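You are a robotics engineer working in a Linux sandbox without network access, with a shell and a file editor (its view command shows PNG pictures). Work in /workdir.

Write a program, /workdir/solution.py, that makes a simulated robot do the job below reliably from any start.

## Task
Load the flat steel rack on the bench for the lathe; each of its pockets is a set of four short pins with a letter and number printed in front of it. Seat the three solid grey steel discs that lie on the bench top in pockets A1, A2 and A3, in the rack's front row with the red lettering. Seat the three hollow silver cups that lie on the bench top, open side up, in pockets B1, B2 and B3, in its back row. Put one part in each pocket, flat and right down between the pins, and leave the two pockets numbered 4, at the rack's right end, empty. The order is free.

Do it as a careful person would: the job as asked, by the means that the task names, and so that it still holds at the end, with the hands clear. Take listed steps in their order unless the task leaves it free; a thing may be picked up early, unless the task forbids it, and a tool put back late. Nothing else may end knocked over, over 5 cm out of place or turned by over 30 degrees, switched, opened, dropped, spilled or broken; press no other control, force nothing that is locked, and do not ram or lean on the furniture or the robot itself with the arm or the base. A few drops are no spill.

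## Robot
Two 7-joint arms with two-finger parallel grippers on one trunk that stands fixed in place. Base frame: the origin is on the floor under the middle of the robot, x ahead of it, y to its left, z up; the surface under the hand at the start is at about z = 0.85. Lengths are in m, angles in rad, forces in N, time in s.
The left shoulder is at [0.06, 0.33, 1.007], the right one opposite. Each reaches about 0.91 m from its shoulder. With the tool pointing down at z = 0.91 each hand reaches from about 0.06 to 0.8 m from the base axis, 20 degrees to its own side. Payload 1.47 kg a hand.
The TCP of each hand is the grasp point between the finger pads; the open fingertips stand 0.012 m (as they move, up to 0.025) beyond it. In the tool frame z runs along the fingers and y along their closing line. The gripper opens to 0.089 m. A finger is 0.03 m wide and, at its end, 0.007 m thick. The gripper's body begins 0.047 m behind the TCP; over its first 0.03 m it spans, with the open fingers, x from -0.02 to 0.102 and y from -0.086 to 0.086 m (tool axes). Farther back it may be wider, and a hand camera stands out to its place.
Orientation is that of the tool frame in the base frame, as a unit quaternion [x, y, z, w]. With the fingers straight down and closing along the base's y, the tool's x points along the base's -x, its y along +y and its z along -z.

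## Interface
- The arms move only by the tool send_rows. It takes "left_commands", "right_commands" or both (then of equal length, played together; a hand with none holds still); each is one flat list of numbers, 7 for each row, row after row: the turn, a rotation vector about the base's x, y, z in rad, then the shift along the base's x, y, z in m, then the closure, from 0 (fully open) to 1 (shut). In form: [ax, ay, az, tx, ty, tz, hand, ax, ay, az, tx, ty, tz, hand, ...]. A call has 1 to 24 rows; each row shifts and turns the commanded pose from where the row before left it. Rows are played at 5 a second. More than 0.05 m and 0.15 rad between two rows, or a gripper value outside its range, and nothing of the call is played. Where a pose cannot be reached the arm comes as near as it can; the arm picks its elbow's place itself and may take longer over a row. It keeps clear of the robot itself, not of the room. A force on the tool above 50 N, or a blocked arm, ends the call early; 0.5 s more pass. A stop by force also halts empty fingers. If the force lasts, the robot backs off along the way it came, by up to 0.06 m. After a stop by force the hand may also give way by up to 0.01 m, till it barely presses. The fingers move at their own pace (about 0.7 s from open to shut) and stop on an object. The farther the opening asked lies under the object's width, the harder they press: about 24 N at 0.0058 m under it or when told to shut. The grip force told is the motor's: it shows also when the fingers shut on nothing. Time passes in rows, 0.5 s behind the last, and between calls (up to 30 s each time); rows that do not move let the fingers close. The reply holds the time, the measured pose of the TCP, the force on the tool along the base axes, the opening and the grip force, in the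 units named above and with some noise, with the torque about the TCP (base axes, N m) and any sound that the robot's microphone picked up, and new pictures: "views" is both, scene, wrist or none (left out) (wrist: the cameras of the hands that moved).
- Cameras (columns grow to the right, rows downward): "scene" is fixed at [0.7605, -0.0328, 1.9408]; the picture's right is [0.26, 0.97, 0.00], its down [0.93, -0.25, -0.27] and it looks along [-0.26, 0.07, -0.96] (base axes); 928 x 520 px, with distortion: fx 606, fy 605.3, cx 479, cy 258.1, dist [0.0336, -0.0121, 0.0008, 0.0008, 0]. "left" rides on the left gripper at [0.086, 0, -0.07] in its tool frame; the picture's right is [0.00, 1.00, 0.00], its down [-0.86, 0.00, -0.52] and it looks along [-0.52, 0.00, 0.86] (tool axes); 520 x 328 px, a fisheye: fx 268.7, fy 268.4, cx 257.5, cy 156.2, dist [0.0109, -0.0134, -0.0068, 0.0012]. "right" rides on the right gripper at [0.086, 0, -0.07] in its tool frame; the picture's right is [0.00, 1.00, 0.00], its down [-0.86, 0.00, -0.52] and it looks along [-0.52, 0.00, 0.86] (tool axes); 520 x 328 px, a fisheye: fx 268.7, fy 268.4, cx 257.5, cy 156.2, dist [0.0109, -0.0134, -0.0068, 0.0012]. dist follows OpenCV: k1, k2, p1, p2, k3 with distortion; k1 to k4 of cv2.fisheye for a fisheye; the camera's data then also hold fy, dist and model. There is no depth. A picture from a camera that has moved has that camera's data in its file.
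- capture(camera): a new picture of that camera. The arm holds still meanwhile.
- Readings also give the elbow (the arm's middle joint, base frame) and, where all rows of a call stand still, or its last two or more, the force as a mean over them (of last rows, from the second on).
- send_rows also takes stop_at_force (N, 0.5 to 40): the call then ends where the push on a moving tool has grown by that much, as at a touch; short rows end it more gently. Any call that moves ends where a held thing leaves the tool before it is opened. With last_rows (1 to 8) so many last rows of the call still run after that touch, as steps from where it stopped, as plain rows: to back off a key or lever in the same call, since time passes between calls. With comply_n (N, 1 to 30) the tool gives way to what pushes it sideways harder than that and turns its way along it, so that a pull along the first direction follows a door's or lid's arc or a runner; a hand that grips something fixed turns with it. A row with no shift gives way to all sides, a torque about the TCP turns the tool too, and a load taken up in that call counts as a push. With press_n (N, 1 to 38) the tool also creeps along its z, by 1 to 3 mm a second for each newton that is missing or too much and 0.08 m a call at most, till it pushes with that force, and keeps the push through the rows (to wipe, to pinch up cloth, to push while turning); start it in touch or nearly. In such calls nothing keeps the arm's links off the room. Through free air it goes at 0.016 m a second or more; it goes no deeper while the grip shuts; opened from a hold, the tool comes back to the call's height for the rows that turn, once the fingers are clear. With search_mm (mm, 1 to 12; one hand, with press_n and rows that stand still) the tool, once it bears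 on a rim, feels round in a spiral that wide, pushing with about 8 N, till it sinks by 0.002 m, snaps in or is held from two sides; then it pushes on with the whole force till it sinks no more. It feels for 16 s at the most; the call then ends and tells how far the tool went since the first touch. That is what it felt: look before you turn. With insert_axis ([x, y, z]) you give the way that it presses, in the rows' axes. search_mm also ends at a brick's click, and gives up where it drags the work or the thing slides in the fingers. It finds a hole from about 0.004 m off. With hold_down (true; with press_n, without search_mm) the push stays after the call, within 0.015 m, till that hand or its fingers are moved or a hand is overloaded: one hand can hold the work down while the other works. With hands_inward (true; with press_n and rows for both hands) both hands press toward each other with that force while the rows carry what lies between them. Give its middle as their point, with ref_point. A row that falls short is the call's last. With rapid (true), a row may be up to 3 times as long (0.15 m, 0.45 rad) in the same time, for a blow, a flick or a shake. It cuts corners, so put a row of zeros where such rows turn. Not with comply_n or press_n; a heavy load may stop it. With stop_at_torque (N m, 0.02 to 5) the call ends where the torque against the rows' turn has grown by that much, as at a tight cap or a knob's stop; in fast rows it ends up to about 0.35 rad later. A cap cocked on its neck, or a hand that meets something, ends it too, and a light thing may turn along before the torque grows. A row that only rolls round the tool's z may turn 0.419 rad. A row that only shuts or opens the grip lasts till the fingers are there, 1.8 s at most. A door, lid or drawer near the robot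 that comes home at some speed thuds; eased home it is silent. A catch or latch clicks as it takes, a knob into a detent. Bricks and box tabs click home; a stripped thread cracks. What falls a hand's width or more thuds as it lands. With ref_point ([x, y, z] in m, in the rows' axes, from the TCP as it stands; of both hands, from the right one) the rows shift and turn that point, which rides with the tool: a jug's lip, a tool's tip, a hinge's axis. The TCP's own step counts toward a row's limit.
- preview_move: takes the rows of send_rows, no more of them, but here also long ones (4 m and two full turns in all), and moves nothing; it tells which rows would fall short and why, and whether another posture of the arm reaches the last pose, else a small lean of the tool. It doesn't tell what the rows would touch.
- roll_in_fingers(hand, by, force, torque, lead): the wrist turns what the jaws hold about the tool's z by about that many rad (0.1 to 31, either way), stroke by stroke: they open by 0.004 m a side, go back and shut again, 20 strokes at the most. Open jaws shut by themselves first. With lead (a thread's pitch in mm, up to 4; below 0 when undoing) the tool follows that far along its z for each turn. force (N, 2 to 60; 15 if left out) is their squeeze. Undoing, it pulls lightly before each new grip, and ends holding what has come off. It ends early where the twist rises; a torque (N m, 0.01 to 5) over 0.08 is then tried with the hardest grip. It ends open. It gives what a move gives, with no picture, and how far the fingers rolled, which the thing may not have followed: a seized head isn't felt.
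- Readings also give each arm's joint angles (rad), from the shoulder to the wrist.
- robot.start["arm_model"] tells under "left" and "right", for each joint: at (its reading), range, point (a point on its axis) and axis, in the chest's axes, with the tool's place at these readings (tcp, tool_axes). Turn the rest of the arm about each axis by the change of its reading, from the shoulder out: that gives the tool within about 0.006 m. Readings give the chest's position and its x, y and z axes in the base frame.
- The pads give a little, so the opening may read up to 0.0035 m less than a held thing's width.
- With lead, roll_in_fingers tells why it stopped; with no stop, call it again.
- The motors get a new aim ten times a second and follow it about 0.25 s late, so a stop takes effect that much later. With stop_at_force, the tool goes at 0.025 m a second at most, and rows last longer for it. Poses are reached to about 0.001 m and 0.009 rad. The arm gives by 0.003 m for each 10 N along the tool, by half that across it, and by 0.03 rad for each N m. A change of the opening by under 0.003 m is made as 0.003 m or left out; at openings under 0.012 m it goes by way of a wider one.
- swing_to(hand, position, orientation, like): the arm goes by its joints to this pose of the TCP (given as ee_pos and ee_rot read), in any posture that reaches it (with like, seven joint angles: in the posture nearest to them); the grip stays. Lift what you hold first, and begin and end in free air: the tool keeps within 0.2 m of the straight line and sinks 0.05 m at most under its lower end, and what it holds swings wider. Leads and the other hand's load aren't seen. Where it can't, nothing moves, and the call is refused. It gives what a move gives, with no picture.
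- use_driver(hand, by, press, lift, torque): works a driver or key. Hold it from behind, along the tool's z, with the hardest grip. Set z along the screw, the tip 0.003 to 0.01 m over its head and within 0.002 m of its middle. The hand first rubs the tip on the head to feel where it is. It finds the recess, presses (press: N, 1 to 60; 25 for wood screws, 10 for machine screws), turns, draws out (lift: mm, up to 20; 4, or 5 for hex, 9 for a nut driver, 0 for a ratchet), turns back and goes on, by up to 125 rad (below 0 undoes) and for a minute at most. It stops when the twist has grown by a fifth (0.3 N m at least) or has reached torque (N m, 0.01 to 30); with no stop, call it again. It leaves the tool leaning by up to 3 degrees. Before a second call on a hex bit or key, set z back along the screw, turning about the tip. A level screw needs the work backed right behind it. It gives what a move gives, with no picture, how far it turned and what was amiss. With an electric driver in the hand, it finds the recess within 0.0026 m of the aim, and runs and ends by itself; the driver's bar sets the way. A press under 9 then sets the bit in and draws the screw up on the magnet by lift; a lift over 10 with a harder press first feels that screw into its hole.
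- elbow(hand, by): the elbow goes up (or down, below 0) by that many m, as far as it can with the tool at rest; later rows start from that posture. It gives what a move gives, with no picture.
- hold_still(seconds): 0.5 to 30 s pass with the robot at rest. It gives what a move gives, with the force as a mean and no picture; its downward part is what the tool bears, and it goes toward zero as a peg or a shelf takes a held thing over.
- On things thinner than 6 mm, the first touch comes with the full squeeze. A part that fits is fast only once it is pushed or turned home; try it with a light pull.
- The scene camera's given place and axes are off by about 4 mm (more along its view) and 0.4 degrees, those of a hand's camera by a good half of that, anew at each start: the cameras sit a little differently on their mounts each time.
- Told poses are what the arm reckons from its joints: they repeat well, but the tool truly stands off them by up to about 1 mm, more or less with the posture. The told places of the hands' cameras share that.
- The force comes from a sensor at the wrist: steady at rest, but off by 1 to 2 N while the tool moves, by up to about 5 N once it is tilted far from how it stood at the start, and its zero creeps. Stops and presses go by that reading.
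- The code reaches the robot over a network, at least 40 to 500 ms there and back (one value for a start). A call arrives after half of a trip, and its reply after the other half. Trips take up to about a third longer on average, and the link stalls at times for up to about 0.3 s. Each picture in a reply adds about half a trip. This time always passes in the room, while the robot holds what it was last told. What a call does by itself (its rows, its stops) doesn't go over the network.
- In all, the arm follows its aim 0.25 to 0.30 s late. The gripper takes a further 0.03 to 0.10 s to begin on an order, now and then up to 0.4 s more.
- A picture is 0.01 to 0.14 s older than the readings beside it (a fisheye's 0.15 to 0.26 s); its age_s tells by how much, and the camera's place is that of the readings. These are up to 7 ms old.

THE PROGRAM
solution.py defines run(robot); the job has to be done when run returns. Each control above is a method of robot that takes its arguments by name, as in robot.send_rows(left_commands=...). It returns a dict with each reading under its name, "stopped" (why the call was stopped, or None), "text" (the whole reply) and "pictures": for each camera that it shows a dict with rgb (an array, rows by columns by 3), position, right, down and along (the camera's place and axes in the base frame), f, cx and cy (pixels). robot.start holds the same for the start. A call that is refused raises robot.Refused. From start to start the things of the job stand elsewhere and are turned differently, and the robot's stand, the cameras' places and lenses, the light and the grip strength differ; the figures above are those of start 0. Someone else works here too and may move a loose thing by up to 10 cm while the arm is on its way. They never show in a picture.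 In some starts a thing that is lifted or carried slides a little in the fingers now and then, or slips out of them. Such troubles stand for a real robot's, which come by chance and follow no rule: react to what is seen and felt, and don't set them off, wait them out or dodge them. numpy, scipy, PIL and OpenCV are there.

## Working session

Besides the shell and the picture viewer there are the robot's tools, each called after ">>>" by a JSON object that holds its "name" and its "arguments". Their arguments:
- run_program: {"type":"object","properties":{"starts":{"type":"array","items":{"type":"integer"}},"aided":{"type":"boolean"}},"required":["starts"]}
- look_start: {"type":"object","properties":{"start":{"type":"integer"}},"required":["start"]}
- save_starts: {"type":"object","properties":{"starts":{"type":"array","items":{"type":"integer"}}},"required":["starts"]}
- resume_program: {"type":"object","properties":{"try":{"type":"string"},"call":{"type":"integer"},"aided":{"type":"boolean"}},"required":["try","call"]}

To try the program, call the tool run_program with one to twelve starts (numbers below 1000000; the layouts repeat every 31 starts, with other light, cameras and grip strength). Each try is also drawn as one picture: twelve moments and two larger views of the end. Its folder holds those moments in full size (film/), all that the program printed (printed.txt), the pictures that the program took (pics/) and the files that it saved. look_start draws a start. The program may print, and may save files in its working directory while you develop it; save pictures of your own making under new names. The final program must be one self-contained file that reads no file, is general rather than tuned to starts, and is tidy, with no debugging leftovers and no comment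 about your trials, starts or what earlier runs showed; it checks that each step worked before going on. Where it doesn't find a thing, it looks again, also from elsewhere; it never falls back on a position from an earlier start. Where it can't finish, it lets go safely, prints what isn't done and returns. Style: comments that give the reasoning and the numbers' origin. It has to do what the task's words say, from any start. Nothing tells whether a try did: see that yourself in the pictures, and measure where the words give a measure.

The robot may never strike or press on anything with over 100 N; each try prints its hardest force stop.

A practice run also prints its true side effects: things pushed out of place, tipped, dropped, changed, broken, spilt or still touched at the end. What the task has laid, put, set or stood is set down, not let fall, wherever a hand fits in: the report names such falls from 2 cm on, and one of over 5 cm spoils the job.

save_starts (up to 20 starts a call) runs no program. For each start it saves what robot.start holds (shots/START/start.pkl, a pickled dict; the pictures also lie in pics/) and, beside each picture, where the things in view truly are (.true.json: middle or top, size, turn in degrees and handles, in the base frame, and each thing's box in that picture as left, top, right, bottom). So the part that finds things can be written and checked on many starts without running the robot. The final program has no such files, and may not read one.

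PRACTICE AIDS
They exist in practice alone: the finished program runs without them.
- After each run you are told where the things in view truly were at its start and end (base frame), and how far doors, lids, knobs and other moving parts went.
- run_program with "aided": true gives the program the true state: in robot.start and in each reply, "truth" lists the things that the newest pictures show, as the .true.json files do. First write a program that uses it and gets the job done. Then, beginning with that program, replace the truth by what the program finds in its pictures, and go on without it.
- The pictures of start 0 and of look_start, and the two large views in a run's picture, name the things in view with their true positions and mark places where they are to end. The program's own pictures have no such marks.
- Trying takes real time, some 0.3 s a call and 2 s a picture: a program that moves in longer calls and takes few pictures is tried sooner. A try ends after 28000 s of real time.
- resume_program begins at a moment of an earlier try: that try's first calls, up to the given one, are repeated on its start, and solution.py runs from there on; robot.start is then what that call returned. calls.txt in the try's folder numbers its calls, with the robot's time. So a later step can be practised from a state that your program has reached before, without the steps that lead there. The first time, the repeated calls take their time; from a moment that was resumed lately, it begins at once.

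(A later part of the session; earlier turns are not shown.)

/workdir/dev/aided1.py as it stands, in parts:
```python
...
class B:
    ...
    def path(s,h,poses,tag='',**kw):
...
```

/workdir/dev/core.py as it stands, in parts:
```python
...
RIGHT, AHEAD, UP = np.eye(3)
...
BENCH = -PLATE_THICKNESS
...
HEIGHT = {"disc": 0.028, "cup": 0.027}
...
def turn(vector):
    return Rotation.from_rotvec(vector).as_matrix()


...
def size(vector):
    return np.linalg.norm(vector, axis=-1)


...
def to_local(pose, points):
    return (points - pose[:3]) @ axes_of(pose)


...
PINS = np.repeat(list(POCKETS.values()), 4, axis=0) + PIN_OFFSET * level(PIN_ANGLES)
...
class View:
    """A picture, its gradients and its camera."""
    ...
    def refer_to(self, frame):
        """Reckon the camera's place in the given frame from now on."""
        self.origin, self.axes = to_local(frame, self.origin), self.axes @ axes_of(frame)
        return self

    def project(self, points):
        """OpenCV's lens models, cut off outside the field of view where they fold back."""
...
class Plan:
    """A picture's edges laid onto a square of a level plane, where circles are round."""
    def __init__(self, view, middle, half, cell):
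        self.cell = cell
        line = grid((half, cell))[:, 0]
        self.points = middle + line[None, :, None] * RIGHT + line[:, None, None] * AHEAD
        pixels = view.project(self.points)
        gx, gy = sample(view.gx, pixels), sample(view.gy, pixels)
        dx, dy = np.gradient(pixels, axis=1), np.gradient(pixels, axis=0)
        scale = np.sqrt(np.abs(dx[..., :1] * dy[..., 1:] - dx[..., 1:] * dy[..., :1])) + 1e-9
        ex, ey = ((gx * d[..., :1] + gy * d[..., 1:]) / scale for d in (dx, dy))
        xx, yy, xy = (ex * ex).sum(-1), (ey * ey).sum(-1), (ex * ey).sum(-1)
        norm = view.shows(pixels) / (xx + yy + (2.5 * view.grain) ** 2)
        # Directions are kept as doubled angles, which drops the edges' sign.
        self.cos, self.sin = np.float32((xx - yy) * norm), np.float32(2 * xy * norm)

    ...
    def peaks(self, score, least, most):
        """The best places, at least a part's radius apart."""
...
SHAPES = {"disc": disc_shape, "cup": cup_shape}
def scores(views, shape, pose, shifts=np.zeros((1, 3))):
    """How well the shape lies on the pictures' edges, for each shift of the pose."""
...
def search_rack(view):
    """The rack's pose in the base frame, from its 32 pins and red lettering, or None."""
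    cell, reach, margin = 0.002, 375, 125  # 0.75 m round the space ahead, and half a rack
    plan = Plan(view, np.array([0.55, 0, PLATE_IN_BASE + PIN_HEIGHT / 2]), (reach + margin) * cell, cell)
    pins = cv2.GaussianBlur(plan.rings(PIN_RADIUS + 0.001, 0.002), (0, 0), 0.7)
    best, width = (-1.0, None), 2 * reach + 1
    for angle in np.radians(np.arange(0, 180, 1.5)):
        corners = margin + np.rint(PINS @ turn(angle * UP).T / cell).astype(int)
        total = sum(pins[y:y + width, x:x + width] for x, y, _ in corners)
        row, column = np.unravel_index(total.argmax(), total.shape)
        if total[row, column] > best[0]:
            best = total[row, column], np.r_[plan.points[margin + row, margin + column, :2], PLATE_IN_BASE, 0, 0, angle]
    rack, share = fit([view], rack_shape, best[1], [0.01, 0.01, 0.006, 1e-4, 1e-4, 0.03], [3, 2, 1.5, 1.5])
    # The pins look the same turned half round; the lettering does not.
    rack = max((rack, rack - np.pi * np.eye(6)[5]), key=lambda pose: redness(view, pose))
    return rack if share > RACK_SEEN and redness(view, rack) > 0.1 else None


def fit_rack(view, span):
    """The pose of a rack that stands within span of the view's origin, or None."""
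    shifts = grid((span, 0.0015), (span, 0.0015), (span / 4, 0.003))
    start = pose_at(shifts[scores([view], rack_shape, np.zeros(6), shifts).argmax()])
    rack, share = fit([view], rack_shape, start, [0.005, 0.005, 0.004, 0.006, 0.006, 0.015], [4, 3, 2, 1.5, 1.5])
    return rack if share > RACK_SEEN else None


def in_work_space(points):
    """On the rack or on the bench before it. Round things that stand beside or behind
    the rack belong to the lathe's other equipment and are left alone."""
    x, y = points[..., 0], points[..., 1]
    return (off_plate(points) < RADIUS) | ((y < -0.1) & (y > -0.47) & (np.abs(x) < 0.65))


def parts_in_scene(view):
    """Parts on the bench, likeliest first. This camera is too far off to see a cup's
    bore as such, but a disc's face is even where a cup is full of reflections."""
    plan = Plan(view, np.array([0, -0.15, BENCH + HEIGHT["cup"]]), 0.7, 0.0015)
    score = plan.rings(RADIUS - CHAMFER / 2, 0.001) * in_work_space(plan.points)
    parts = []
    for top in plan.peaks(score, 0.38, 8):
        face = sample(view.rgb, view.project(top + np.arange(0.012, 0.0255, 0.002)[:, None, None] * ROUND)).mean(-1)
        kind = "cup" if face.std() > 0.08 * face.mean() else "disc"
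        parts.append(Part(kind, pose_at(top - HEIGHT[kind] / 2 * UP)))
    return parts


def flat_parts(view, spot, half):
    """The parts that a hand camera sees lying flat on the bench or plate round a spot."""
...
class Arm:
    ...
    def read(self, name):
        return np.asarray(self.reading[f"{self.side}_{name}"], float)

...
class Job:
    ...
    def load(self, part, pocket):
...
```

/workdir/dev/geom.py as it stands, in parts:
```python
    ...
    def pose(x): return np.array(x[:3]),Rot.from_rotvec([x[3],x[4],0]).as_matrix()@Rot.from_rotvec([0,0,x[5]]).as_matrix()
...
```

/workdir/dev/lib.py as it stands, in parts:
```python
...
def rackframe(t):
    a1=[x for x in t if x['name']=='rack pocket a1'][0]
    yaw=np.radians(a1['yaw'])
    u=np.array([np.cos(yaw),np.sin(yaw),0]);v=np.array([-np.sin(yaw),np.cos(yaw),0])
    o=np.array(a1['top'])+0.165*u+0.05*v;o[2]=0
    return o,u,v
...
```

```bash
    def stretch(self, position, axes):
        """The distance from shoulder to wrist that a pose of the tool takes."""
        line = position - WRIST_BACK * axes[:, 2] - self.shoulder
        aside = line - (line @ axes[:, 2]) * axes[:, 2]
        return size(line - WRIST_ASIDE * aside / size(aside))

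    def strain(self, position, axes):
        """By how much a pose lies too far from the shoulder or, less gravely, too near."""
        stretch = self.stretch(position, axes)
        return max(stretch - STRETCH_MAX, 0.1 * (STRETCH_MIN - stretch), 0.0)

    def send(self, steps, **options):
        """Play (turn, shift) steps; returns why they were stopped, or None."""
        to_base = axes_of(self.frame)
        rows = np.array([[*to_base @ spin, *to_base @ shift, self.closure] for spin, shift in steps])
        for some in np.array_split(rows, -(-len(rows) // 24)):
            self.reading = self.robot.send_rows(**{f"{self.side}_commands": some.ravel().tolist()}, **options)
            if self.reading["stopped"]:
                break
        return self.reading["stopped"]

    def shift(self, vector, step, **options):
        count = int(size(vector) / step) + 1
        return self.send([(np.zeros(3), vector / count)] * count, **options)

    def move(self, goal, axes, step=0.04, round_shoulder=False, **options):
        """Go to a pose in a straight line or round the shoulder; a stop or a miss is a setback."""
        start, start_axes = self.position, self.axes
        first, last = self.bearing(start), self.bearing(goal)
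        # The last joint cannot turn right round: always go the way that unwinds it.
        wound = first + self.sign * self.read("joint angles")[6]
        swing = (last + wrap(heading_of(axes[:, 0]) - last)) - (wound + wrap(heading_of(start_axes[:, 0]) - wound))
        rest = turn_between(start_axes, turn(-swing * UP) @ axes)
        sweep = last - first if round_shoulder else 0.0
        line = self.shoulder + turn(-sweep * UP) @ (goal - self.shoulder) - start
        length = size(line) + abs(sweep) * max(size((point - self.shoulder)[:2]) for point in (start, goal))
        count = int(max(length / step, (abs(swing) + size(rest)) / 0.135)) + 1
        poses = [(self.shoulder + turn(t * sweep * UP) @ (start + t * line - self.shoulder),
                  turn(t * swing * UP) @ turn(t * rest) @ start_axes) for t in np.linspace(0, 1, count + 1)]
        stopped = self.send([(turn_between(a[1], b[1]), b[0] - a[0]) for a, b in zip(poses, poses[1:])], **options)
        if stopped:
            raise Setback(f"the {self.side} hand was {stopped}")
        if size(self.position - goal) > 0.008 or size(turn_between(self.axes, axes)) > 0.06:
            raise Setback(f"the {self.side} hand did not get where it was sent")

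    def jaws(self, closure):
        self.closure = closure
        self.send([(np.zeros(3), np.zeros(3))])

    def rise(self):
        if self.position[2] < LOOKOUT - 0.005:
            self.shift((LOOKOUT - self.position[2]) * UP, 0.03)

    def hub(self, bearing):
        """A circle round the shoulder that keeps the hand short of everything tall on the bench."""
        return np.r_[self.shoulder[:2], 0.24] + 0.33 * level(np.pi / 2 + bearing)

    def park(self, aside=1.3):
        """Swing out to the side, clear of the other hand and of the scene camera's view."""
        if not self.parked:
            self.rise()
            self.move(self.hub(self.bearing(self.position)), self.axes)
        self.parked = False
        self.move(self.hub(self.sign * aside), tool(self.sign * aside, 0), round_shoulder=True)
        self.parked = True

    def travel(self, goal):
        """Take the empty hand to a place at the lookout height."""
        self.closure = AJAR
        if self.parked:
            self.parked = False
            self.move(self.hub(self.bearing(goal)), tool(), round_shoulder=True)
        self.rise()
        if self.position[1] > LANE and size((goal - self.position)[:2]) > 0.15:
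            # Tall things stand on both sides of the rack: leave it by the front.
            self.move(np.array([self.position[0], LANE, self.position[2]]), tool())
        self.move(goal, tool())

    def look(self):
        """A view from this hand, taken at rest because its pictures lag by 0.26 s."""
        self.reading = self.robot.hold_still(seconds=0.5)
        view = View(self.robot.capture(camera=self.side)["pictures"][self.side]).refer_to(self.frame)
        if self.mount is not None:
            view.origin, view.axes = view.origin + self.mount[0] @ view.axes, self.mount[1] @ view.axes
        return view

    def look_at(self, spot):
        """A view from straight above a spot, or from as near to that as the arm reaches."""
        goal = np.array([spot[0], spot[1] - CAMERA_AHEAD, LOOKOUT])
        while self.stretch(goal, tool()) > STRETCH_MAX - 0.01:
            goal -= 0.01 * level(np.pi / 2 + self.bearing(goal))
        self.travel(goal)
        return self.look()

    def calibrate(self):
        """Look at the rack. It is level and of known height, so what it seems to be off by
        in these respects is the camera's error; the rest corrects the rack's place."""
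        near_end = np.clip(self.shoulder[0], -0.06, 0.06)
        for x in (near_end, 2 * near_end, 0.0):
            view = self.look_at(np.array([x, -0.05]))
            rack = fit_rack(view, 0.018)
            if rack is not None:
                unlevel = turn([rack[3], rack[4], 0.0])
                middle = view.origin + (rack[:3] - view.origin) @ unlevel
                self.mount = view.axes @ (-middle[2] * UP), view.axes @ unlevel @ view.axes.T
                self.frame = np.r_[to_world(self.frame, middle)[:2], PLATE_IN_BASE, 0, 0, self.frame[5] + rack[5]]
                return
        raise Setback(f"the {self.side} hand's camera does not see the rack")


class Hold:
    """How a part lies in the fingers: its foot and its axis in the tool's frame."""

    def __init__(self, part, position, axes):
        self.kind = part.kind
        self.foot, self.axis = (part.foot - position) @ axes, axes_of(part.pose)[:, 2] @ axes

    def part(self, arm):
        axis = arm.axes @ self.axis
        return Part(self.kind, pose_at(arm.position + arm.axes @ self.foot + HEIGHT[self.kind] / 2 * axis, axis))

    def tool_for(self, foot):
        """The tool's pose that stands the part upright there, the fingers closing along the rows.
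        The flat pads leave the part free to tilt only about their closing line."""
        axes = tool(0, np.arctan2(self.axis[0], -self.axis[2]))
        return foot - axes @ self.foot, axes


# The gripper when ajar, as points of its tool frame: the inner and outer side of each
# fingertip, the fingers flaring outward, and the underside of the body.
GRIPPER = np.array(
    [[x, side * y, z] for side in (-1, 1) for x in np.linspace(-0.015, 0.015, 7)
     for y, z in ((0.031, 0.021), (0.038, 0.021), (0.045, 0.021), (0.031, 0.012), (0.038, 0.012),
                  (0.048, 0.01), (0.054, -0.005), (0.066, -0.022), (0.086, -0.047))]
    + [[x, y, -0.047] for x in (-0.02, 0.04, 0.102) for y in np.linspace(-0.086, 0.086, 7)])


def crowding(points, others):
    """By how much these points lack 10 mm of room to the sides or 3 mm below."""
    height, beside = points[:, 2], off_plate(points)
    below = np.minimum(height - BENCH, np.maximum(height, beside))
    gaps = [np.maximum(size(points[:, None, :2] - PINS[:, :2]).min(1) - PIN_RADIUS / np.cos(np.pi / 6),
                       height - PIN_HEIGHT),
            # Whatever stands beside the rack is taken to begin at its front line, 55 mm high.
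            np.max([0.04 - beside, -PLATE_HALF[1] - points[:, 1], height - BENCH - 0.055], axis=0)]
    for other in others:
        local = to_local(other.pose, points)
        gaps.append(np.maximum(size(local[:, :2]) - RADIUS, np.abs(local[:, 2]) - HEIGHT[other.kind] / 2))
    gap = np.min(gaps)
    return max(0.010 - gap, 0) + 3 * max(0.002 - gap, 0) + 3 * max(0.003 - below.min(), 0)


def near_path(point, path):
    """Level distance from a point to a path."""
    return min(size((np.linspace(a, b, 50) - point)[:, :2]).min() for a, b in zip(path, path[1:]))


# -------------------------------------------------------------------------- job

class Job:
    def __init__(self, robot):
        self.robot = robot
        self.arms = [Arm(robot, "left"), Arm(robot, "right")]
        self.parts = []
        self.hold = None

    # ---- knowing where things are

    def loose(self, kind):
        return [part for part in self.parts if part.kind == kind and not part.done]

    def empty(self, kind):
        return [pocket for pocket in WANTED[kind]
                if not any(part.kind == kind and part.sits_in(pocket) for part in self.parts)]

    def others(self, part):
        return [other for other in self.parts if other is not part]

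    def note(self, seen):
        """Take a sighting into the list, in place of whatever was thought to be there."""
        for part in self.parts:
            if size(part.pose[:3] - seen.pose[:3]) < HEIGHT[seen.kind] - 0.004:
                part.kind, part.pose = seen.kind, seen.pose
                return part
        self.parts.append(seen)
        return seen

    def use(self, arm):
        """One hand works at a time, so the two can never meet."""
        for other in self.arms:
            if other is not arm and not other.parked:
                other.park()
        if arm.mount is None:
            arm.calibrate()

    def nearest_arm(self, spot):
        arm = min(self.arms, key=lambda arm: size(arm.shoulder[:2] - spot[:2]))
        self.use(arm)
        return arm

    def scene(self, aside=1.3):
        for arm in self.arms:
            arm.park(aside)
        self.robot.hold_still(seconds=0.5)
        return View(self.robot.capture(camera="scene")["pictures"]["scene"])

    def rack_views(self):
        """Views to seek the rack in: from above with the arms aside, then from each hand."""
        yield self.scene()
        yield self.scene(aside=1.7)
        for arm in self.arms:
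            for bearing in (-0.6 * arm.sign, 0.0, 0.6 * arm.sign):
                arm.move(arm.hub(bearing), tool(bearing, 0.7), round_shoulder=True)
                self.robot.hold_still(seconds=0.5)
                yield View(self.robot.capture(camera=arm.side)["pictures"][arm.side])
            arm.park()

    def refer_arms_to(self, rack):
        for arm in self.arms:
            arm.frame = np.r_[rack[:2], PLATE_IN_BASE, 0, 0, rack[5]]

    def survey(self):
        """Find the rack, and the parts as far as the scene camera shows them."""
        rack = search_rack(View(self.robot.start["pictures"]["scene"]))
        if rack is not None:  # tells where "aside" is
            self.refer_arms_to(rack)
        for view in self.rack_views():
            rack = search_rack(view)
            if rack is not None:
                self.refer_arms_to(rack)
                if view.lens["model"] != "fisheye":
                    self.parts = parts_in_scene(view.refer_to(rack))
                return
        raise Setback("the rack is not to be seen")

    def find(self, arm, kind, spot, half=0.13):
        """Look over a spot, note all parts there and return the nearest loose one of a kind."""
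        view = arm.look_at(spot)
        seen = [self.note(part) for part in flat_parts(view, spot, 0.16)]
        near = [part for part in seen if part.kind == kind and not part.done
                and size(part.pose[:2] - spot[:2]) < half]
        part = min(near, key=lambda part: size(part.pose[:2] - spot[:2]), default=None)
        others = [other for other in seen if other is not part]
        # Only a part that touches neither the plate nor another part is sure to lie flat.
        if part is not None and size(part.pose[:2] - spot[:2]) < 0.04 and off_plate(part.pose) > RADIUS + 0.002 and all(
                size(part.pose[:2] - other.pose[:2]) > 2 * RADIUS + 0.002 for other in others):
            return part
        if any(other.done and other.kind == kind and size(other.pose[:2] - spot[:2]) < 0.02 for other in others):
            return None
        if part is not None:
            spot, half = part.pose[:3], 0.02
        views = [view] + [arm.look_at(np.r_[spot[:2], 0] + [x, -0.04, 0]) for x in (-0.05, 0.05)]
        leaning = leaning_part(views, kind, spot, half, others)
        return part if leaning is None else self.note(leaning)

    def search(self, kind):
        """Go over the bench and the rack with the hand cameras until a part of this kind turns up."""
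        spots = [np.array([x, y, 0.0]) for y, xs in ((-0.24, (0.38, 0.19, 0.0, -0.19, -0.38)), (-0.02, (-0.12, 0.12)))
                 for x in xs]
        for spot in spots:
            self.find(self.nearest_arm(spot), kind, spot)
            if self.loose(kind) or not self.empty(kind):
                return
        raise Setback(f"no further {kind} is to be seen")

    # ---- planning

    def route(self, start, goal):
        """From the bench a part goes along the lane and then straight in, to be over the
        pins for as short a way as can be."""
        if off_plate(start) < RADIUS or off_plate(goal) > 0:
            return [start, goal]
        return [start, np.array([goal[0], LANE, 0.0]), goal]

    def passed(self, part, goal):
        """The parts that the load or the fingers go over on the way."""
        path = self.route(part.foot, goal)
        return [other for other in self.others(part) if near_path(other.foot, path) < 2 * RADIUS + 0.02]

    def next_move(self, kind):
        """Pair parts and pockets from left to right, which keeps both within one arm's reach.
        A part astray on the rack goes first, then the one with the freest way."""
        parts, pockets = self.loose(kind), self.empty(kind)
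        cost = [[(part.foot[0] - POCKETS[pocket][0]) ** 2 for pocket in pockets] for part in parts]
        pairs = [(parts[i], pockets[j]) for i, j in zip(*linear_sum_assignment(cost))]
        return min(pairs, key=lambda pair: (len(pair[0].failed) // 3, off_plate(pair[0].foot) > RADIUS,
                                            len(self.passed(pair[0], POCKETS[pair[1]]))))

    def arm_for(self, part, pocket):
        def effort(arm):
            there, here = (point + GRIP + (HEIGHT[part.kind] / 2 + HOVER) * UP for point in (POCKETS[pocket], part.foot))
            return (100 * arm.strain(here, tool()) + 30 * arm.strain(there, tool())
                    + max(arm.stretch(here, tool()), arm.stretch(there, tool())) + 0.05 * arm.parked)
        return min(self.arms, key=effort)

    def plan_grip(self, arm, part):
        """The tool's axes, and the TCP from the part's middle, that give the fingers most room.

        The usual grip is preferred; where that is crowded the hand turns about the part's
        axis, grips it higher up or leans otherwise.
        """
        tilted, others = axes_of(part.pose) if part.tilt > 0.08 else np.eye(3), self.others(part)
        best = np.inf, None, None
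        for heading in np.linspace(-1.6, 1.6, 33):
            for lean in (LEAN, 0.1):
                axes = tilted @ tool(heading, lean)
                for higher in (0.0, 0.005, 0.010):
                    offset = tilted @ turn(heading * UP) @ (GRIP * [1, lean / LEAN, 1] + higher * UP)
                    place = part.pose[:3] + offset
                    points = place + GRIPPER @ axes.T
                    cost = (crowding(np.concatenate([points, points + 0.012 * tilted[:, 2]]), others)
                            + 3 * max(arm.strain(place + up * tilted[:, 2], axes) for up in (0, HOVER))
                            + 0.002 * abs(heading) + 0.5 * higher + 0.02 * (LEAN - lean)
                            + 0.05 * max(abs(heading - arm.bearing(place)) - 2.0, 0)  # the last joint's range
                            + sum(0.01 * max(1 - abs(heading - tried) / 0.5, 0) for tried in part.failed))
                    if cost < best[0]:
                        best = cost, axes, offset
        return best[1:]

    def free_spot(self, part):
        """A clear place before the rack, where both hands reach if that can be."""
        middle = np.mean([arm.shoulder[0] for arm in self.arms])
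        spots = grid((0.3, 0.02), (0.04, 0.02), (0, 1)) + [0, -0.21, BENCH]
        room = np.min([size((spots - other.foot)[:, :2]) for other in self.others(part)] + [np.full(len(spots), 0.11)], axis=0)
        return spots[np.argmax(room - 0.05 * np.abs(spots[:, 0] - middle))]

    # ---- handling

    def follow(self, arm, part):
        """Look at a part from close by; returns how far it is from where it was thought to be."""
        pose, score = locate([arm.look()], part.kind, [part.pose], 0.014, 0.003)
        if score < SEEN:
            raise Setback(f"the {part.kind} is no longer where it was seen")
        moved, part.pose = size(pose[:2] - part.pose[:2]), pose
        return moved

    def pick(self, arm, part):
        axes, offset = self.plan_grip(arm, part)
        outward = axes_of(part.pose)[:, 2] if part.tilt > 0.08 else UP
        # The height is kept from the overview, or better from the bench where the part lies on it.
        on_bench = part.tilt < 0.08 and off_plate(part.foot) > RADIUS and part.foot[2] < BENCH + 0.008
        height = BENCH + HEIGHT[part.kind] / 2 if on_bench else part.pose[2]

        def grip_place():
            return np.r_[part.pose[:2], height] + offset

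        try:
            arm.move(np.r_[(grip_place() + HOVER * outward)[:2], LOOKOUT], axes)
            # Aim, look and aim again, until two looks agree: the part may have been moved.
            for looks in range(8):
                arm.move(grip_place() + HOVER * outward, axes, 0.02)
                if self.follow(arm, part) < 0.001 and looks > 0:
                    break
            else:
                raise Setback(f"the {part.kind} keeps moving")
            unloaded = arm.read("force")[2]
            arm.move(grip_place(), axes, 0.005, stop_at_force=TOUCH)
            if self.follow(arm, part) > 0.004:
                raise Setback(f"the {part.kind} is not between the fingers")
            hold = Hold(part, arm.position, arm.axes)
            arm.jaws(1)
            if not arm.holds_part:
                raise Setback(f"the fingers did not close on the {part.kind}")
        except Setback:
            part.failed.append(heading_of(axes[:, 0]))
            arm.jaws(AJAR)
            arm.shift(max(HOVER - (arm.position - grip_place()) @ outward, 0) * outward, 0.01)
            raise
        self.hold = hold
        if not on_bench:  # draw it out from between the pins along its own axis
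            arm.shift(0.02 * outward, 0.005, stop_at_force=25)
        return unloaded

    def carry(self, arm, part, goal):
        """Take the held part to just above a place, low over whatever lies on the way."""
        height = HEADROOM + max([PIN_HEIGHT] + [other.top for other in self.passed(part, goal)])
        start, *way = self.route(part.foot, goal)
        lowest = self.hold.part(arm).foot[2] - RADIUS * np.sin(part.tilt)
        try:
            arm.move(arm.position + max(height - lowest, 0) * UP, arm.axes, 0.012)
            for point in way:
                arm.move(*self.hold.tool_for(np.r_[point[:2], height]), 0.025)
        finally:
            part.pose = self.hold.part(arm).pose

    def sight(self, arm, part):
        """Measure the held part and the rack in one picture; returns the rack's seeming pose."""
        view = arm.look()
        if not arm.holds_part:
            raise Setback(f"the {part.kind} has left the fingers")
        expected = self.hold.part(arm).pose
        pose, score = locate([view], part.kind, [expected], 0.009, 0.01, tilt=0.06)
        if score < SEEN + 0.1:  # it may have swung about the fingers' closing line
            guesses = [expected + np.r_[0, 0, 0, angle * arm.axes[:2, 1], 0] for angle in (0, -0.15, 0.15, -0.3, 0.3)]
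            pose, score = locate([view], part.kind, guesses, 0.014, 0.015, tilt=0.1)
        rack = fit_rack(view, 0.003)
        if score < SEEN or rack is None:
            raise Setback(f"the held {part.kind} cannot be seen against the pins")
        part.pose = pose
        self.hold = Hold(part, arm.position, arm.axes)
        return rack

    def lower(self, arm, depth):
        """Down by about that depth, the last of it slowly, until something bears the part."""
        if not (depth > 0.005 and arm.shift((0.004 - depth) * UP, 0.003, stop_at_force=TOUCH)):
            arm.shift(-0.012 * UP, 0.001, stop_at_force=TOUCH)

    def seat(self, arm, part, pocket):
        for attempt in range(4):
            for _ in range(5):
                rack = self.sight(arm, part)
                goal = to_world(rack, POCKETS[pocket])
                if size((goal - part.foot)[:2]) < 0.0007 and part.tilt < 0.04 + 0.02 * attempt:
                    break
                position, axes = self.hold.tool_for(goal + (PIN_HEIGHT + HEADROOM / 2) * UP)
                arm.move(position, axes, 0.01)
            self.lower(arm, self.hold.part(arm).foot[2] - goal[2])
            rack = self.sight(arm, part)
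            foot = to_local(rack, part.foot)
            if size((foot - POCKETS[pocket])[:2]) < 0.004 and foot[2] < PIN_HEIGHT / 2:
                return
            arm.shift(max(PIN_HEIGHT + HEADROOM / 2 - foot[2], 0.003) * UP, 0.005)
        raise Setback(f"the {part.kind} does not go down into {pocket}")

    def release(self, arm):
        self.hold = None
        arm.jaws(AJAR)
        arm.shift(HOVER * UP, 0.012)

    def set_down(self, arm, part):
        """Put back on the bench what is still held, and open the hand."""
        try:
            if arm.holds_part:
                self.carry(arm, part, self.free_spot(part))
        finally:
            if arm.read("grip_width") > 0.002:
                self.lower(arm, self.hold.part(arm).foot[2] - BENCH)
            part.pose = pose_at(np.r_[self.hold.part(arm).foot[:2], BENCH + HEIGHT[part.kind] / 2])
            self.release(arm)

    def load(self, part, pocket):
        arm, kind = self.arm_for(part, pocket), part.kind
        self.use(arm)
        self.parts.remove(part)  # it is listed again where it is seen
        failed, part = part.failed, self.find(arm, kind, part.pose[:3])
        if part is None or part.done:
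            return
        part.failed = failed
        if pocket != self.next_move(kind)[1] and False:
            return
        unloaded = self.pick(arm, part)
        try:
            if arm.strain(*self.hold.tool_for(POCKETS[pocket] + (PIN_HEIGHT + HEADROOM) * UP)) > 0.004:
                raise Setback(f"{pocket} is out of reach with this grip")
            self.carry(arm, part, POCKETS[pocket])
            if (unloaded - arm.read("force")[2] > HEAVY) != (kind == "disc"):
                raise Setback(f"this does not weigh what a {kind} does")
            self.seat(arm, part, pocket)
        except (Setback, self.robot.Refused):
            self.set_down(arm, part)
            raise
        self.release(arm)
        self.follow(arm, part)
        if not part.sits_in(pocket):
            raise Setback(f"the {kind} has not stayed flat in {pocket}")

    def inspect(self):
        """Look the whole rack over once more; what is not seen in its pocket is not done."""
        self.parts = [part for part in self.parts if not part.done]
        for x in (-0.08, 0.04):
            spot = np.array([x, 0.0, 0.0])
            for part in flat_parts(self.nearest_arm(spot).look_at(spot), spot, 0.16):
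                self.note(part)

    def missing(self):
        return [f"{kind} in {pocket}" for kind in WANTED for pocket in self.empty(kind)]

    def work(self):
        self.survey()
        for _ in range(3):
            for kind in WANTED:
                for _ in range(12):
                    if not self.empty(kind):
                        break
                    try:
                        if self.loose(kind):
                            self.load(*self.next_move(kind))
                        else:
                            self.search(kind)
                    except (Setback, self.robot.Refused) as setback:
                        print(f"Trying again: {setback}")
            self.inspect()
            if not self.missing():
                return

    def withdraw(self):
        for arm in self.arms:
            try:
                if not arm.parked:
                    arm.park()
            except (Setback, self.robot.Refused) as setback:
                print(f"Not parked: {setback}")


def run(robot):
    job = Job(robot)
    try:
        job.work()
    except (Setback, robot.Refused) as setback:
        print(f"Giving up: {setback}")
    job.withdraw()
    missing = job.missing()
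    print("Not done: " + ", ".join(missing) if missing else "All six parts are seated.")
EOF
cat > dev/t_scene2.py <<'EOF'
import sys,time; sys.path.insert(0,'dev')
from core import *
from lib import load,rackframe
np.set_printoptions(precision=1,suppress=True,linewidth=220)
for s in range(40):
    d,t=load(s);o,u,v_=rackframe(t)
    t0=time.time()
    v=View(d['pictures']['scene'])
    x=search_rack(v);t1=time.time()
    if x is None: print(s,'NONE');continue
    v.refer_to(x);out=[]
    for p in parts_in_scene(v):
        top=p.pose[:3]+HEIGHT[p.kind]/2*UP
        face = sample(v.rgb, v.project(top + np.arange(0.012, 0.0255, 0.002)[:, None, None] * ROUND)).mean(-1)
        tt=[(k['name'][0],np.linalg.norm((np.array(k['centre'])-o)@np.array([u,v_]).T-p.pose[:2])) for k in t if k['name'] in('steel billet','turned bearing cup')]
        k,e=min(tt,key=lambda a:a[1])
        out.append(f"{'ok' if (k=='s')==(p.kind=='disc') else 'WRONG'}-{k}{face.std()/face.mean():.2f}/{e*1000:.0f}" if e<0.02 else f"X({p.pose[0]:.2f},{p.pose[1]:.2f})")
    print(s,(x[:3]-o-[0,0,.862])*1000,f'{np.degrees(x[5]):.1f} {t1-t0:.1f}s {time.time()-t1:.1f}s',*out)
EOF
export OMP_NUM_THREADS=1 OPENBLAS_NUM_THREADS=1; time python dev/t_scene2.py
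```

```text
0 [-0.6  1.3  0.2] -90.1 6.9s 2.3s ok-t0.15/2 ok-t0.17/3 ok-t0.21/2 ok-s0.01/3 ok-s0.01/1 ok-s0.02/3 X(0.46,-0.11)
1 [-1.8 -1.8  4.9] -90.3 6.6s 1.9s ok-t0.18/1 ok-t0.19/0 ok-t0.17/1 ok-s0.01/2 ok-s0.03/1 ok-s0.02/1
2 [7.5 7.7 6.1] -89.5 6.2s 2.7s ok-t0.12/1 ok-t0.11/1 ok-s0.01/2 ok-t0.10/2 ok-s0.02/2 X(0.11,-0.34) ok-s0.02/1
3 [-4.   3.4 -1.2] -89.7 5.3s 1.7s ok-t0.30/0 ok-t0.19/1 ok-t0.14/0 ok-s0.04/2 ok-s0.02/1 ok-s0.01/1 X(0.25,-0.36)
4 [ 5.8 -6.8  0.2] -90.2 4.1s 1.8s ok-t0.22/0 ok-t0.14/1 ok-t0.17/0 ok-s0.04/1 ok-s0.04/1 ok-s0.04/3
5 [-2.2  5.2 -2.4] -89.8 4.5s 2.4s ok-t0.11/0 ok-t0.10/1 ok-t0.09/2 ok-s0.04/1 ok-s0.02/1 WRONG-s0.14/2 X(0.13,-0.36) X(-0.36,-0.35)
6 [ 4.4 -9.7  3.3] -134.7 4.6s 2.5s ok-t0.23/0 ok-t0.13/1 ok-t0.12/0 ok-s0.01/1 ok-s0.04/3 ok-s0.02/3 X(0.08,-0.22) X(-0.05,-0.41)
7 [10.3 -1.1 -0.3] -90.0 5.3s 3.3s ok-t0.08/2 ok-t0.10/2 ok-s0.01/1 ok-t0.11/2 WRONG-s0.11/8 ok-s0.03/3 X(0.02,-0.44) X(-0.29,-0.27)
8 [-7.6  1.  -1. ] -90.3 5.0s 2.4s ok-t0.12/1 ok-t0.11/0 ok-s0.02/2 ok-t0.10/0 ok-s0.02/3 X(-0.32,-0.27) X(-0.42,-0.35) WRONG-s0.20/1
9 [6.5 0.5 1.6] -90.0 5.5s 1.7s ok-t0.14/2 ok-t0.20/2 ok-s0.04/2 ok-s0.00/1 ok-t0.10/1 ok-s0.02/2 X(-0.36,-0.46) X(0.46,-0.11)
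10 [-8.7  2.6 -0.7] -90.0 5.5s 2.5s ok-t0.21/2 ok-t0.27/2 WRONG-s0.08/1 ok-s0.02/1 ok-s0.02/1 ok-t0.17/4 X(0.46,-0.11)
11 [-5.9  3.2  2.9] -89.6 4.2s 2.3s ok-t0.20/0 ok-t0.14/1 ok-t0.13/0 ok-s0.04/0 ok-s0.04/1 ok-s0.06/1 X(-0.21,-0.09)
12 [-7.2 -3.2  3.3] -89.9 4.3s 2.0s ok-t0.22/0 ok-t0.12/0 ok-t0.15/1 ok-s0.03/2 ok-s0.01/1 ok-s0.02/1 X(0.15,-0.29) X(-0.21,-0.09)
13 [ 4.9 -1.9 -2.7] -90.2 4.4s 2.0s ok-t0.16/1 ok-t0.17/2 ok-t0.10/3 ok-s0.04/5 ok-s0.01/2 ok-s0.02/2 X(0.23,-0.41) X(0.44,-0.12)
14 [ 1.5 -7.2  0.6] -90.0 2.9s 1.5s ok-t0.19/2 ok-t0.20/1 ok-s0.02/5 ok-s0.01/1 ok-t0.11/3 ok-s0.01/3 X(0.23,-0.30) X(-0.20,-0.43)
15 [-1.8 -2.6 -3.3] -90.2 3.2s 1.8s ok-t0.12/0 ok-t0.11/1 ok-s0.01/2 ok-s0.02/1 WRONG-s0.13/2 ok-t0.16/3 X(0.03,-0.31)
16 [ -2.8 -10.1   0.8] -89.7 3.6s 1.7s ok-t0.17/2 ok-s0.01/1 ok-t0.15/1 ok-s0.02/1 ok-t0.09/0 X(-0.38,-0.36) ok-s0.01/1 X(0.02,-0.40)
17 [10.8 -0.2 -1.1] -89.8 3.2s 2.4s ok-t0.15/2 ok-t0.18/1 ok-s0.01/2 ok-s0.04/4 ok-t0.11/2 X(0.23,-0.41) ok-s0.06/3 X(0.32,-0.45)
18 [-4.  -0.5  0.2] -90.3 3.4s 2.2s ok-t0.22/2 ok-t0.22/2 ok-t0.16/2 ok-s0.01/1 ok-s0.02/1 X(0.09,-0.31) ok-s0.01/2 X(-0.52,-0.35)
19 [-0.   5.5 -2. ] -89.7 5.4s 2.5s ok-t0.10/2 ok-t0.09/2 ok-s0.01/2 ok-t0.12/2 ok-s0.02/7 X(-0.32,-0.28) X(0.46,-0.10) ok-s0.02/2
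20 [ 0.  -7.3  2.4] -89.7 5.2s 2.0s ok-t0.23/0 ok-t0.16/1 ok-t0.13/0 ok-s0.01/2 ok-s0.07/3 ok-s0.01/1 X(0.27,-0.41) X(0.19,-0.41)
21 [-2.2  8.   1.9] -90.1 4.7s 2.3s ok-t0.20/3 ok-t0.18/3 ok-t0.23/2 ok-s0.01/2 ok-s0.06/2 ok-s0.01/1 X(0.46,-0.11) X(-0.30,-0.40)
22 [-2.7 -6.1 -3.5] -89.9 4.2s 1.9s ok-t0.18/1 ok-t0.15/2 ok-s0.04/4 ok-s0.01/3 ok-t0.11/3 ok-s0.01/3 X(0.44,-0.12) X(0.09,-0.44)
23 [1.7 5.1 1.5] -89.9 4.7s 2.8s ok-t0.19/2 ok-t0.25/2 ok-s0.02/3 ok-s0.01/2 ok-t0.12/3 ok-s0.02/3 X(0.46,-0.11) X(0.12,-0.43)
24 [-9.8  1.1 -0.5] -90.8 19.6s 16.3s WRONG-t0.08/2 ok-t0.09/1 ok-s0.01/2 ok-s0.02/2 X(0.18,-0.31) X(-0.44,-0.41) ok-s0.02/1 ok-t0.11/11
25 [-8.1  4.1  4.3] -89.6 38.2s 10.1s ok-t0.14/1 ok-t0.14/0 ok-s0.03/1 ok-s0.03/1 ok-t0.13/2 WRONG-s0.10/2
26 [ 9.   9.6 -3.3] -90.5 24.6s 6.1s ok-t0.17/1 ok-t0.14/1 ok-s0.02/3 ok-s0.02/4 ok-t0.10/2 X(-0.35,-0.33) X(0.22,-0.38) ok-s0.01/3
27 [ 3.2  2.  -1.3] -90.5 8.8s 8.1s ok-t0.16/0 ok-t0.11/1 ok-s0.07/4 ok-s0.01/1 X(-0.11,-0.30) ok-s0.02/2 ok-t0.11/3 X(-0.33,-0.29)
28 [2.9 0.8 5.4] -90.1 19.5s 5.8s ok-t0.26/0 ok-t0.16/1 ok-t0.17/1 ok-s0.01/1 ok-s0.02/2 ok-s0.03/2 X(-0.31,-0.32) X(0.46,-0.10)
29 [-1.7 -2.4 -3.4] -89.9 10.9s 3.8s ok-t0.15/1 ok-t0.13/2 ok-s0.01/2 ok-s0.02/3 ok-s0.02/1 ok-t0.11/12 X(-0.00,-0.45) X(-0.43,-0.36)
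30 [-3.4 -2.1 -3.7] -90.2 7.1s 4.4s ok-t0.29/1 ok-t0.20/1 ok-t0.14/0 ok-s0.01/2 ok-s0.02/2 ok-s0.01/1 X(-0.26,-0.41) X(0.29,-0.19)
31 [-3.8  6.3  2.9] -90.1 3.8s 2.7s ok-t0.17/3 ok-t0.22/2 ok-s0.03/3 ok-s0.01/1 ok-s0.02/4 X(0.14,-0.36) ok-t0.15/5 X(-0.36,-0.47)
32 [1.8 0.1 1.2] -90.2 4.7s 2.1s ok-t0.23/0 ok-t0.26/1 ok-t0.22/1 ok-s0.01/2 ok-s0.03/2 ok-s0.01/0 X(-0.00,-0.18) X(0.17,-0.35)
33 [ 1.6  0.7 -2.6] -90.0 5.8s 2.1s ok-t0.16/1 ok-t0.12/2 ok-t0.10/2 ok-s0.01/1 ok-s0.07/3 ok-s0.07/15 X(0.01,-0.35) X(0.11,-0.29)
34 [-8.6 -4.7  2.4] -89.9 6.3s 2.2s ok-t0.19/2 ok-t0.24/2 ok-t0.10/1 ok-s0.04/6 ok-s0.01/0 ok-s0.01/4 X(0.16,-0.46) X(0.44,-0.12)
35 [ 2.6  3.4 -3. ] -89.9 4.3s 4.6s ok-t0.18/1 ok-t0.17/1 ok-s0.02/1 ok-s0.01/0 ok-s0.01/2 ok-t0.12/5 X(-0.39,-0.35) X(0.44,-0.12)
36 [5.5 6.5 1.6] -89.9 10.6s 6.2s ok-t0.25/2 ok-t0.24/0 ok-t0.26/2 ok-s0.02/1 ok-s0.03/2 ok-s0.02/1
37 [7.7 5.2 1. ] -135.6 7.6s 5.6s ok-t0.23/1 ok-t0.17/0 ok-s0.02/3 ok-s0.01/1 ok-s0.01/1 X(0.03,-0.14) X(-0.02,-0.26) X(0.45,-0.10)
38 [-1.2 -4.2 -0.5] -89.9 9.2s 5.0s ok-t0.17/2 ok-t0.09/2 ok-s0.01/2 ok-t0.09/2 WRONG-s0.09/9 ok-s0.03/6 X(-0.32,-0.31) X(0.13,-0.31)
39 [ 0.1 -0.6 -0.3] -89.9 4.2s 2.9s ok-t0.15/1 ok-t0.14/0 ok-s0.02/1 ok-s0.03/3 ok-t0.12/2 X(0.09,-0.30) X(-0.01,-0.33) X(-0.53,-0.47)
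real	7m21.982s
user	3m37.106s
sys	2m39.812s
```

```bash
cd /workdir && python - <<'EOF'
import re
s=open('dev/core.py').read()
s=s.replace('''    best, width = (-1.0, None), 2 * reach + 1
    for angle in np.radians(np.arange(0, 180, 1.5)):
        corners = margin + np.rint(PINS @ turn(angle * UP).T / cell).astype(int)
        total = sum(pins[y:y + width, x:x + width] for x, y, _ in corners)
''','''    best, width = (-1.0, None), 2 * reach + 1
    for angle in np.radians(np.arange(0, 180, 1.5)):
        total = np.zeros((width, width), np.float32)
        for x, y, _ in margin + np.rint(PINS @ turn(angle * UP).T / cell).astype(int):
            total += pins[y:y + width, x:x + width]
''')
s=s.replace("pixels = view.project(self.points)\n        gx","pixels = np.float32(view.project(self.points))\n        gx")
s=s.replace("for top in plan.peaks(score, 0.38, 8):","for top in plan.peaks(score, 0.38, 6):")
s=s.replace("plan = Plan(view, np.array([0, -0.15, BENCH + HEIGHT[\"cup\"]]), 0.7, 0.0015)","plan = Plan(view, np.array([0, -0.15, BENCH + HEIGHT[\"cup\"]]), 0.6, 0.0015)")
s=s.replace("(np.abs(x) < 0.65)","(np.abs(x) < 0.56)")
open('dev/core.py','w').write(s)
EOF
cat > dev/t_flat.py <<'EOF'
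import sys,time,pickle; sys.path.insert(0,'dev')
import core
from core import *
from lib import rackframe
np.set_printoptions(precision=1,suppress=True,linewidth=220)
core.SEEN=0.15
_s=core.scores
for r in ['004_start5','004_start6','004_start21']:
    L=pickle.load(open(f'runs/{r}/log.pkl','rb'))
    o,u,v_=rackframe(L[0]['truth']);yaw=np.arctan2(u[1],u[0]);F=np.r_[o[:2],0.862,0,0,yaw]
    for i,e in enumerate(L):
        if e['tag'] not in('high','lost'):continue
        v=View(e['pic']).refer_to(F);t0=time.time()
        rk=fit_rack(v,0.006)
        if rk is not None:v.refer_to(rk)
        T=[('cup' if 'cup' in t['name'] else 'disc',to_local(F,np.array(t['centre']))) for t in e['truth'] if t['name'] in('steel billet','turned bearing cup')]
        spot=v.origin.copy();out=[];hit=set()
        for p in flat_parts(v,spot,0.16):
            j=np.argmin([size(c-p.pose[:3]) for k,c in T]);k,c=T[j]
            s=scores([v],SHAPES[p.kind],p.pose)[0];b=scores([v],bore_shape,p.pose)[0]
            if size(c-p.pose[:3])<0.02: hit.add(j);out.append(f"{'' if k==p.kind else 'WRONG'}{k} {s:.2f} b{b:.2f} e{size((c-p.pose[:3])[:2])*1000:.1f}/{(p.pose[2]-c[2])*1000:.1f} d{size((c-spot)[:2]):.2f};")
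            else: out.append(f"X {p.kind} {s:.2f} {p.pose[:2]*1000};")
        out+=[f'MISS {k} {(c-spot)[:2]*1000};' for j,(k,c) in enumerate(T) if j not in hit and np.abs(c-spot)[:2].max()<0.16]
        print(r[4:],i,rk is not None,f'{time.time()-t0:.1f}s',*out)
EOF
export OMP_NUM_THREADS=1 OPENBLAS_NUM_THREADS=1; time python dev/t_flat.py
```

```text
start5 1 True 1.6s cup 0.85 b0.83 e1.6/1.4 d0.17; cup 0.76 b0.78 e0.4/-0.3 d0.04; X cup 0.22 [-212.3  -81.5]; X cup 0.17 [-147.3 -313. ]; X cup 0.17 [-234.3 -319.8];
start5 10 True 1.1s cup 0.82 b0.82 e0.4/0.2 d0.04; cup 0.82 b0.84 e1.0/0.6 d0.16; X cup 0.17 [-300.1 -318.2];
start5 15 True 1.4s cup 0.82 b0.84 e1.5/1.2 d0.17; cup 0.78 b0.83 e0.5/-0.2 d0.05; X disc 0.19 [-265.9 -262.8];
start5 16 True 1.4s cup 0.82 b0.80 e0.0/0.4 d0.04; disc 0.63 b0.05 e1.5/0.3 d0.19; cup 0.47 b0.44 e1.1/0.5 d0.17; X cup 0.17 [ -35.2 -307.9];
start5 25 False 0.9s WRONGdisc 0.32 b0.13 e0.5/5.3 d0.04; X cup 0.22 [ -64.5 -330.2]; X cup 0.17 [-185.1 -402.6]; X cup 0.16 [-361.1 -411.9]; MISS cup [ 87.9 152.6];
start5 34 False 1.1s disc 0.74 b0.00 e2.0/-5.4 d0.12; WRONGdisc 0.31 b0.27 e2.1/4.9 d0.04; X cup 0.20 [-191.2 -401.3]; X cup 0.19 [   7.1 -401.2]; X cup 0.17 [ -53.4 -400.4]; X cup 0.16 [ 105.7 -401.9]; MISS cup [-99.  130.1];
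start5 43 False 0.7s WRONGdisc 0.16 b0.18 e5.0/-0.5 d0.04;
start6 1 True 1.1s cup 0.83 b0.82 e1.0/0.7 d0.17; cup 0.83 b0.85 e0.9/0.6 d0.04; WRONGdisc 0.46 b0.24 e2.9/-0.4 d0.18; X cup 0.23 [-212.8  -82.2]; X cup 0.18 [-456.7 -318.8];
start6 10 True 1.1s cup 0.86 b0.84 e0.4/0.6 d0.04; cup 0.82 b0.83 e1.6/1.3 d0.17; X cup 0.20 [-143.7 -325. ]; X cup 0.18 [-293.9 -316.6];
start6 16 True 1.1s cup 0.80 b0.79 e1.0/1.2 d0.14; cup 0.65 b0.66 e0.9/0.8 d0.09; X disc 0.20 [-219.7 -154.4]; cup 0.20 b0.13 e2.2/1.6 d0.20;
start6 17 True 1.0s cup 0.87 b0.84 e0.3/0.5 d0.04; cup 0.64 b0.56 e0.6/0.9 d0.11; X cup 0.19 [ -31.2 -135.4]; X cup 0.18 [-136.5 -317. ];
start6 22 True 1.0s cup 0.82 b0.86 e0.2/-0.1 d0.05; cup 0.62 b0.53 e0.4/0.5 d0.11; X cup 0.18 [182.5 -82. ];
start6 23 False 1.1s disc 0.54 b0.04 e0.8/-0.1 d0.15; WRONGdisc 0.40 b0.31 e1.3/4.4 d0.04; X cup 0.19 [-420.7 -458.1]; X cup 0.16 [-107.1 -399.8]; X cup 0.16 [-234.5 -396.9];
start6 32 False 1.0s disc 0.79 b0.01 e2.3/-0.6 d0.15; WRONGdisc 0.34 b0.22 e1.5/4.8 d0.04; X cup 0.18 [  14.1 -447.8]; X cup 0.17 [-136.1 -422.7]; MISS cup [157.6 152.9];
start6 41 False 0.9s WRONGdisc 0.30 b0.12 e1.2/4.4 d0.04; X cup 0.22 [  54.5 -444.7]; MISS cup [ 15.  154.7];
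start21 1 True 1.3s cup 0.82 b0.82 e0.8/0.6 d0.16; cup 0.77 b0.75 e1.0/1.3 d0.03; X cup 0.22 [-213.7  -81.9]; X disc 0.19 [-420.5 -286.2]; X disc 0.19 [-186.  -283.4]; X cup 0.18 [-143.4 -317.5];
start21 10 True 1.2s cup 0.89 b0.89 e0.1/3.0 d0.04; cup 0.84 b0.83 e0.8/1.3 d0.16; WRONGdisc 0.23 b0.11 e3.0/-1.0 d0.18; X cup 0.18 [-197.6  -82.3]; X cup 0.16 [  19.2 -316.6];
start21 19 True 1.6s cup 0.86 b0.86 e0.3/0.5 d0.04; WRONGdisc 0.41 b0.35 e3.7/-0.5 d0.16; X cup 0.18 [178.7 -83.1]; X cup 0.17 [ 170. -138.]; X cup 0.16 [ 177.7 -317.9];
start21 28 False 1.3s WRONGdisc 0.42 b0.18 e3.5/-1.0 d0.20; WRONGdisc 0.38 b0.29 e4.2/4.9 d0.04; X cup 0.22 [ -96.6 -343.5]; X cup 0.19 [   2.6 -343.7]; X cup 0.18 [ 111.5 -430.8];
start21 37 False 1.1s WRONGdisc 0.28 b0.18 e5.1/4.9 d0.04; X cup 0.19 [  42.8 -405.1]; X cup 0.15 [ -37.7 -405.6];
start21 42 False 1.1s WRONGdisc 0.22 b0.25 e3.2/5.2 d0.03; X cup 0.20 [ -40.7 -403.5]; MISS disc [113.9 145.5];
start21 43 True 1.0s WRONGdisc 0.25 b0.23 e3.2/4.7 d0.03; X cup 0.22 [ 450.2 -109.1]; X cup 0.17 [ 416.5 -295.7]; X cup 0.16 [208. -82.];
real	0m28.971s
user	0m22.930s
sys	0m1.998s
```

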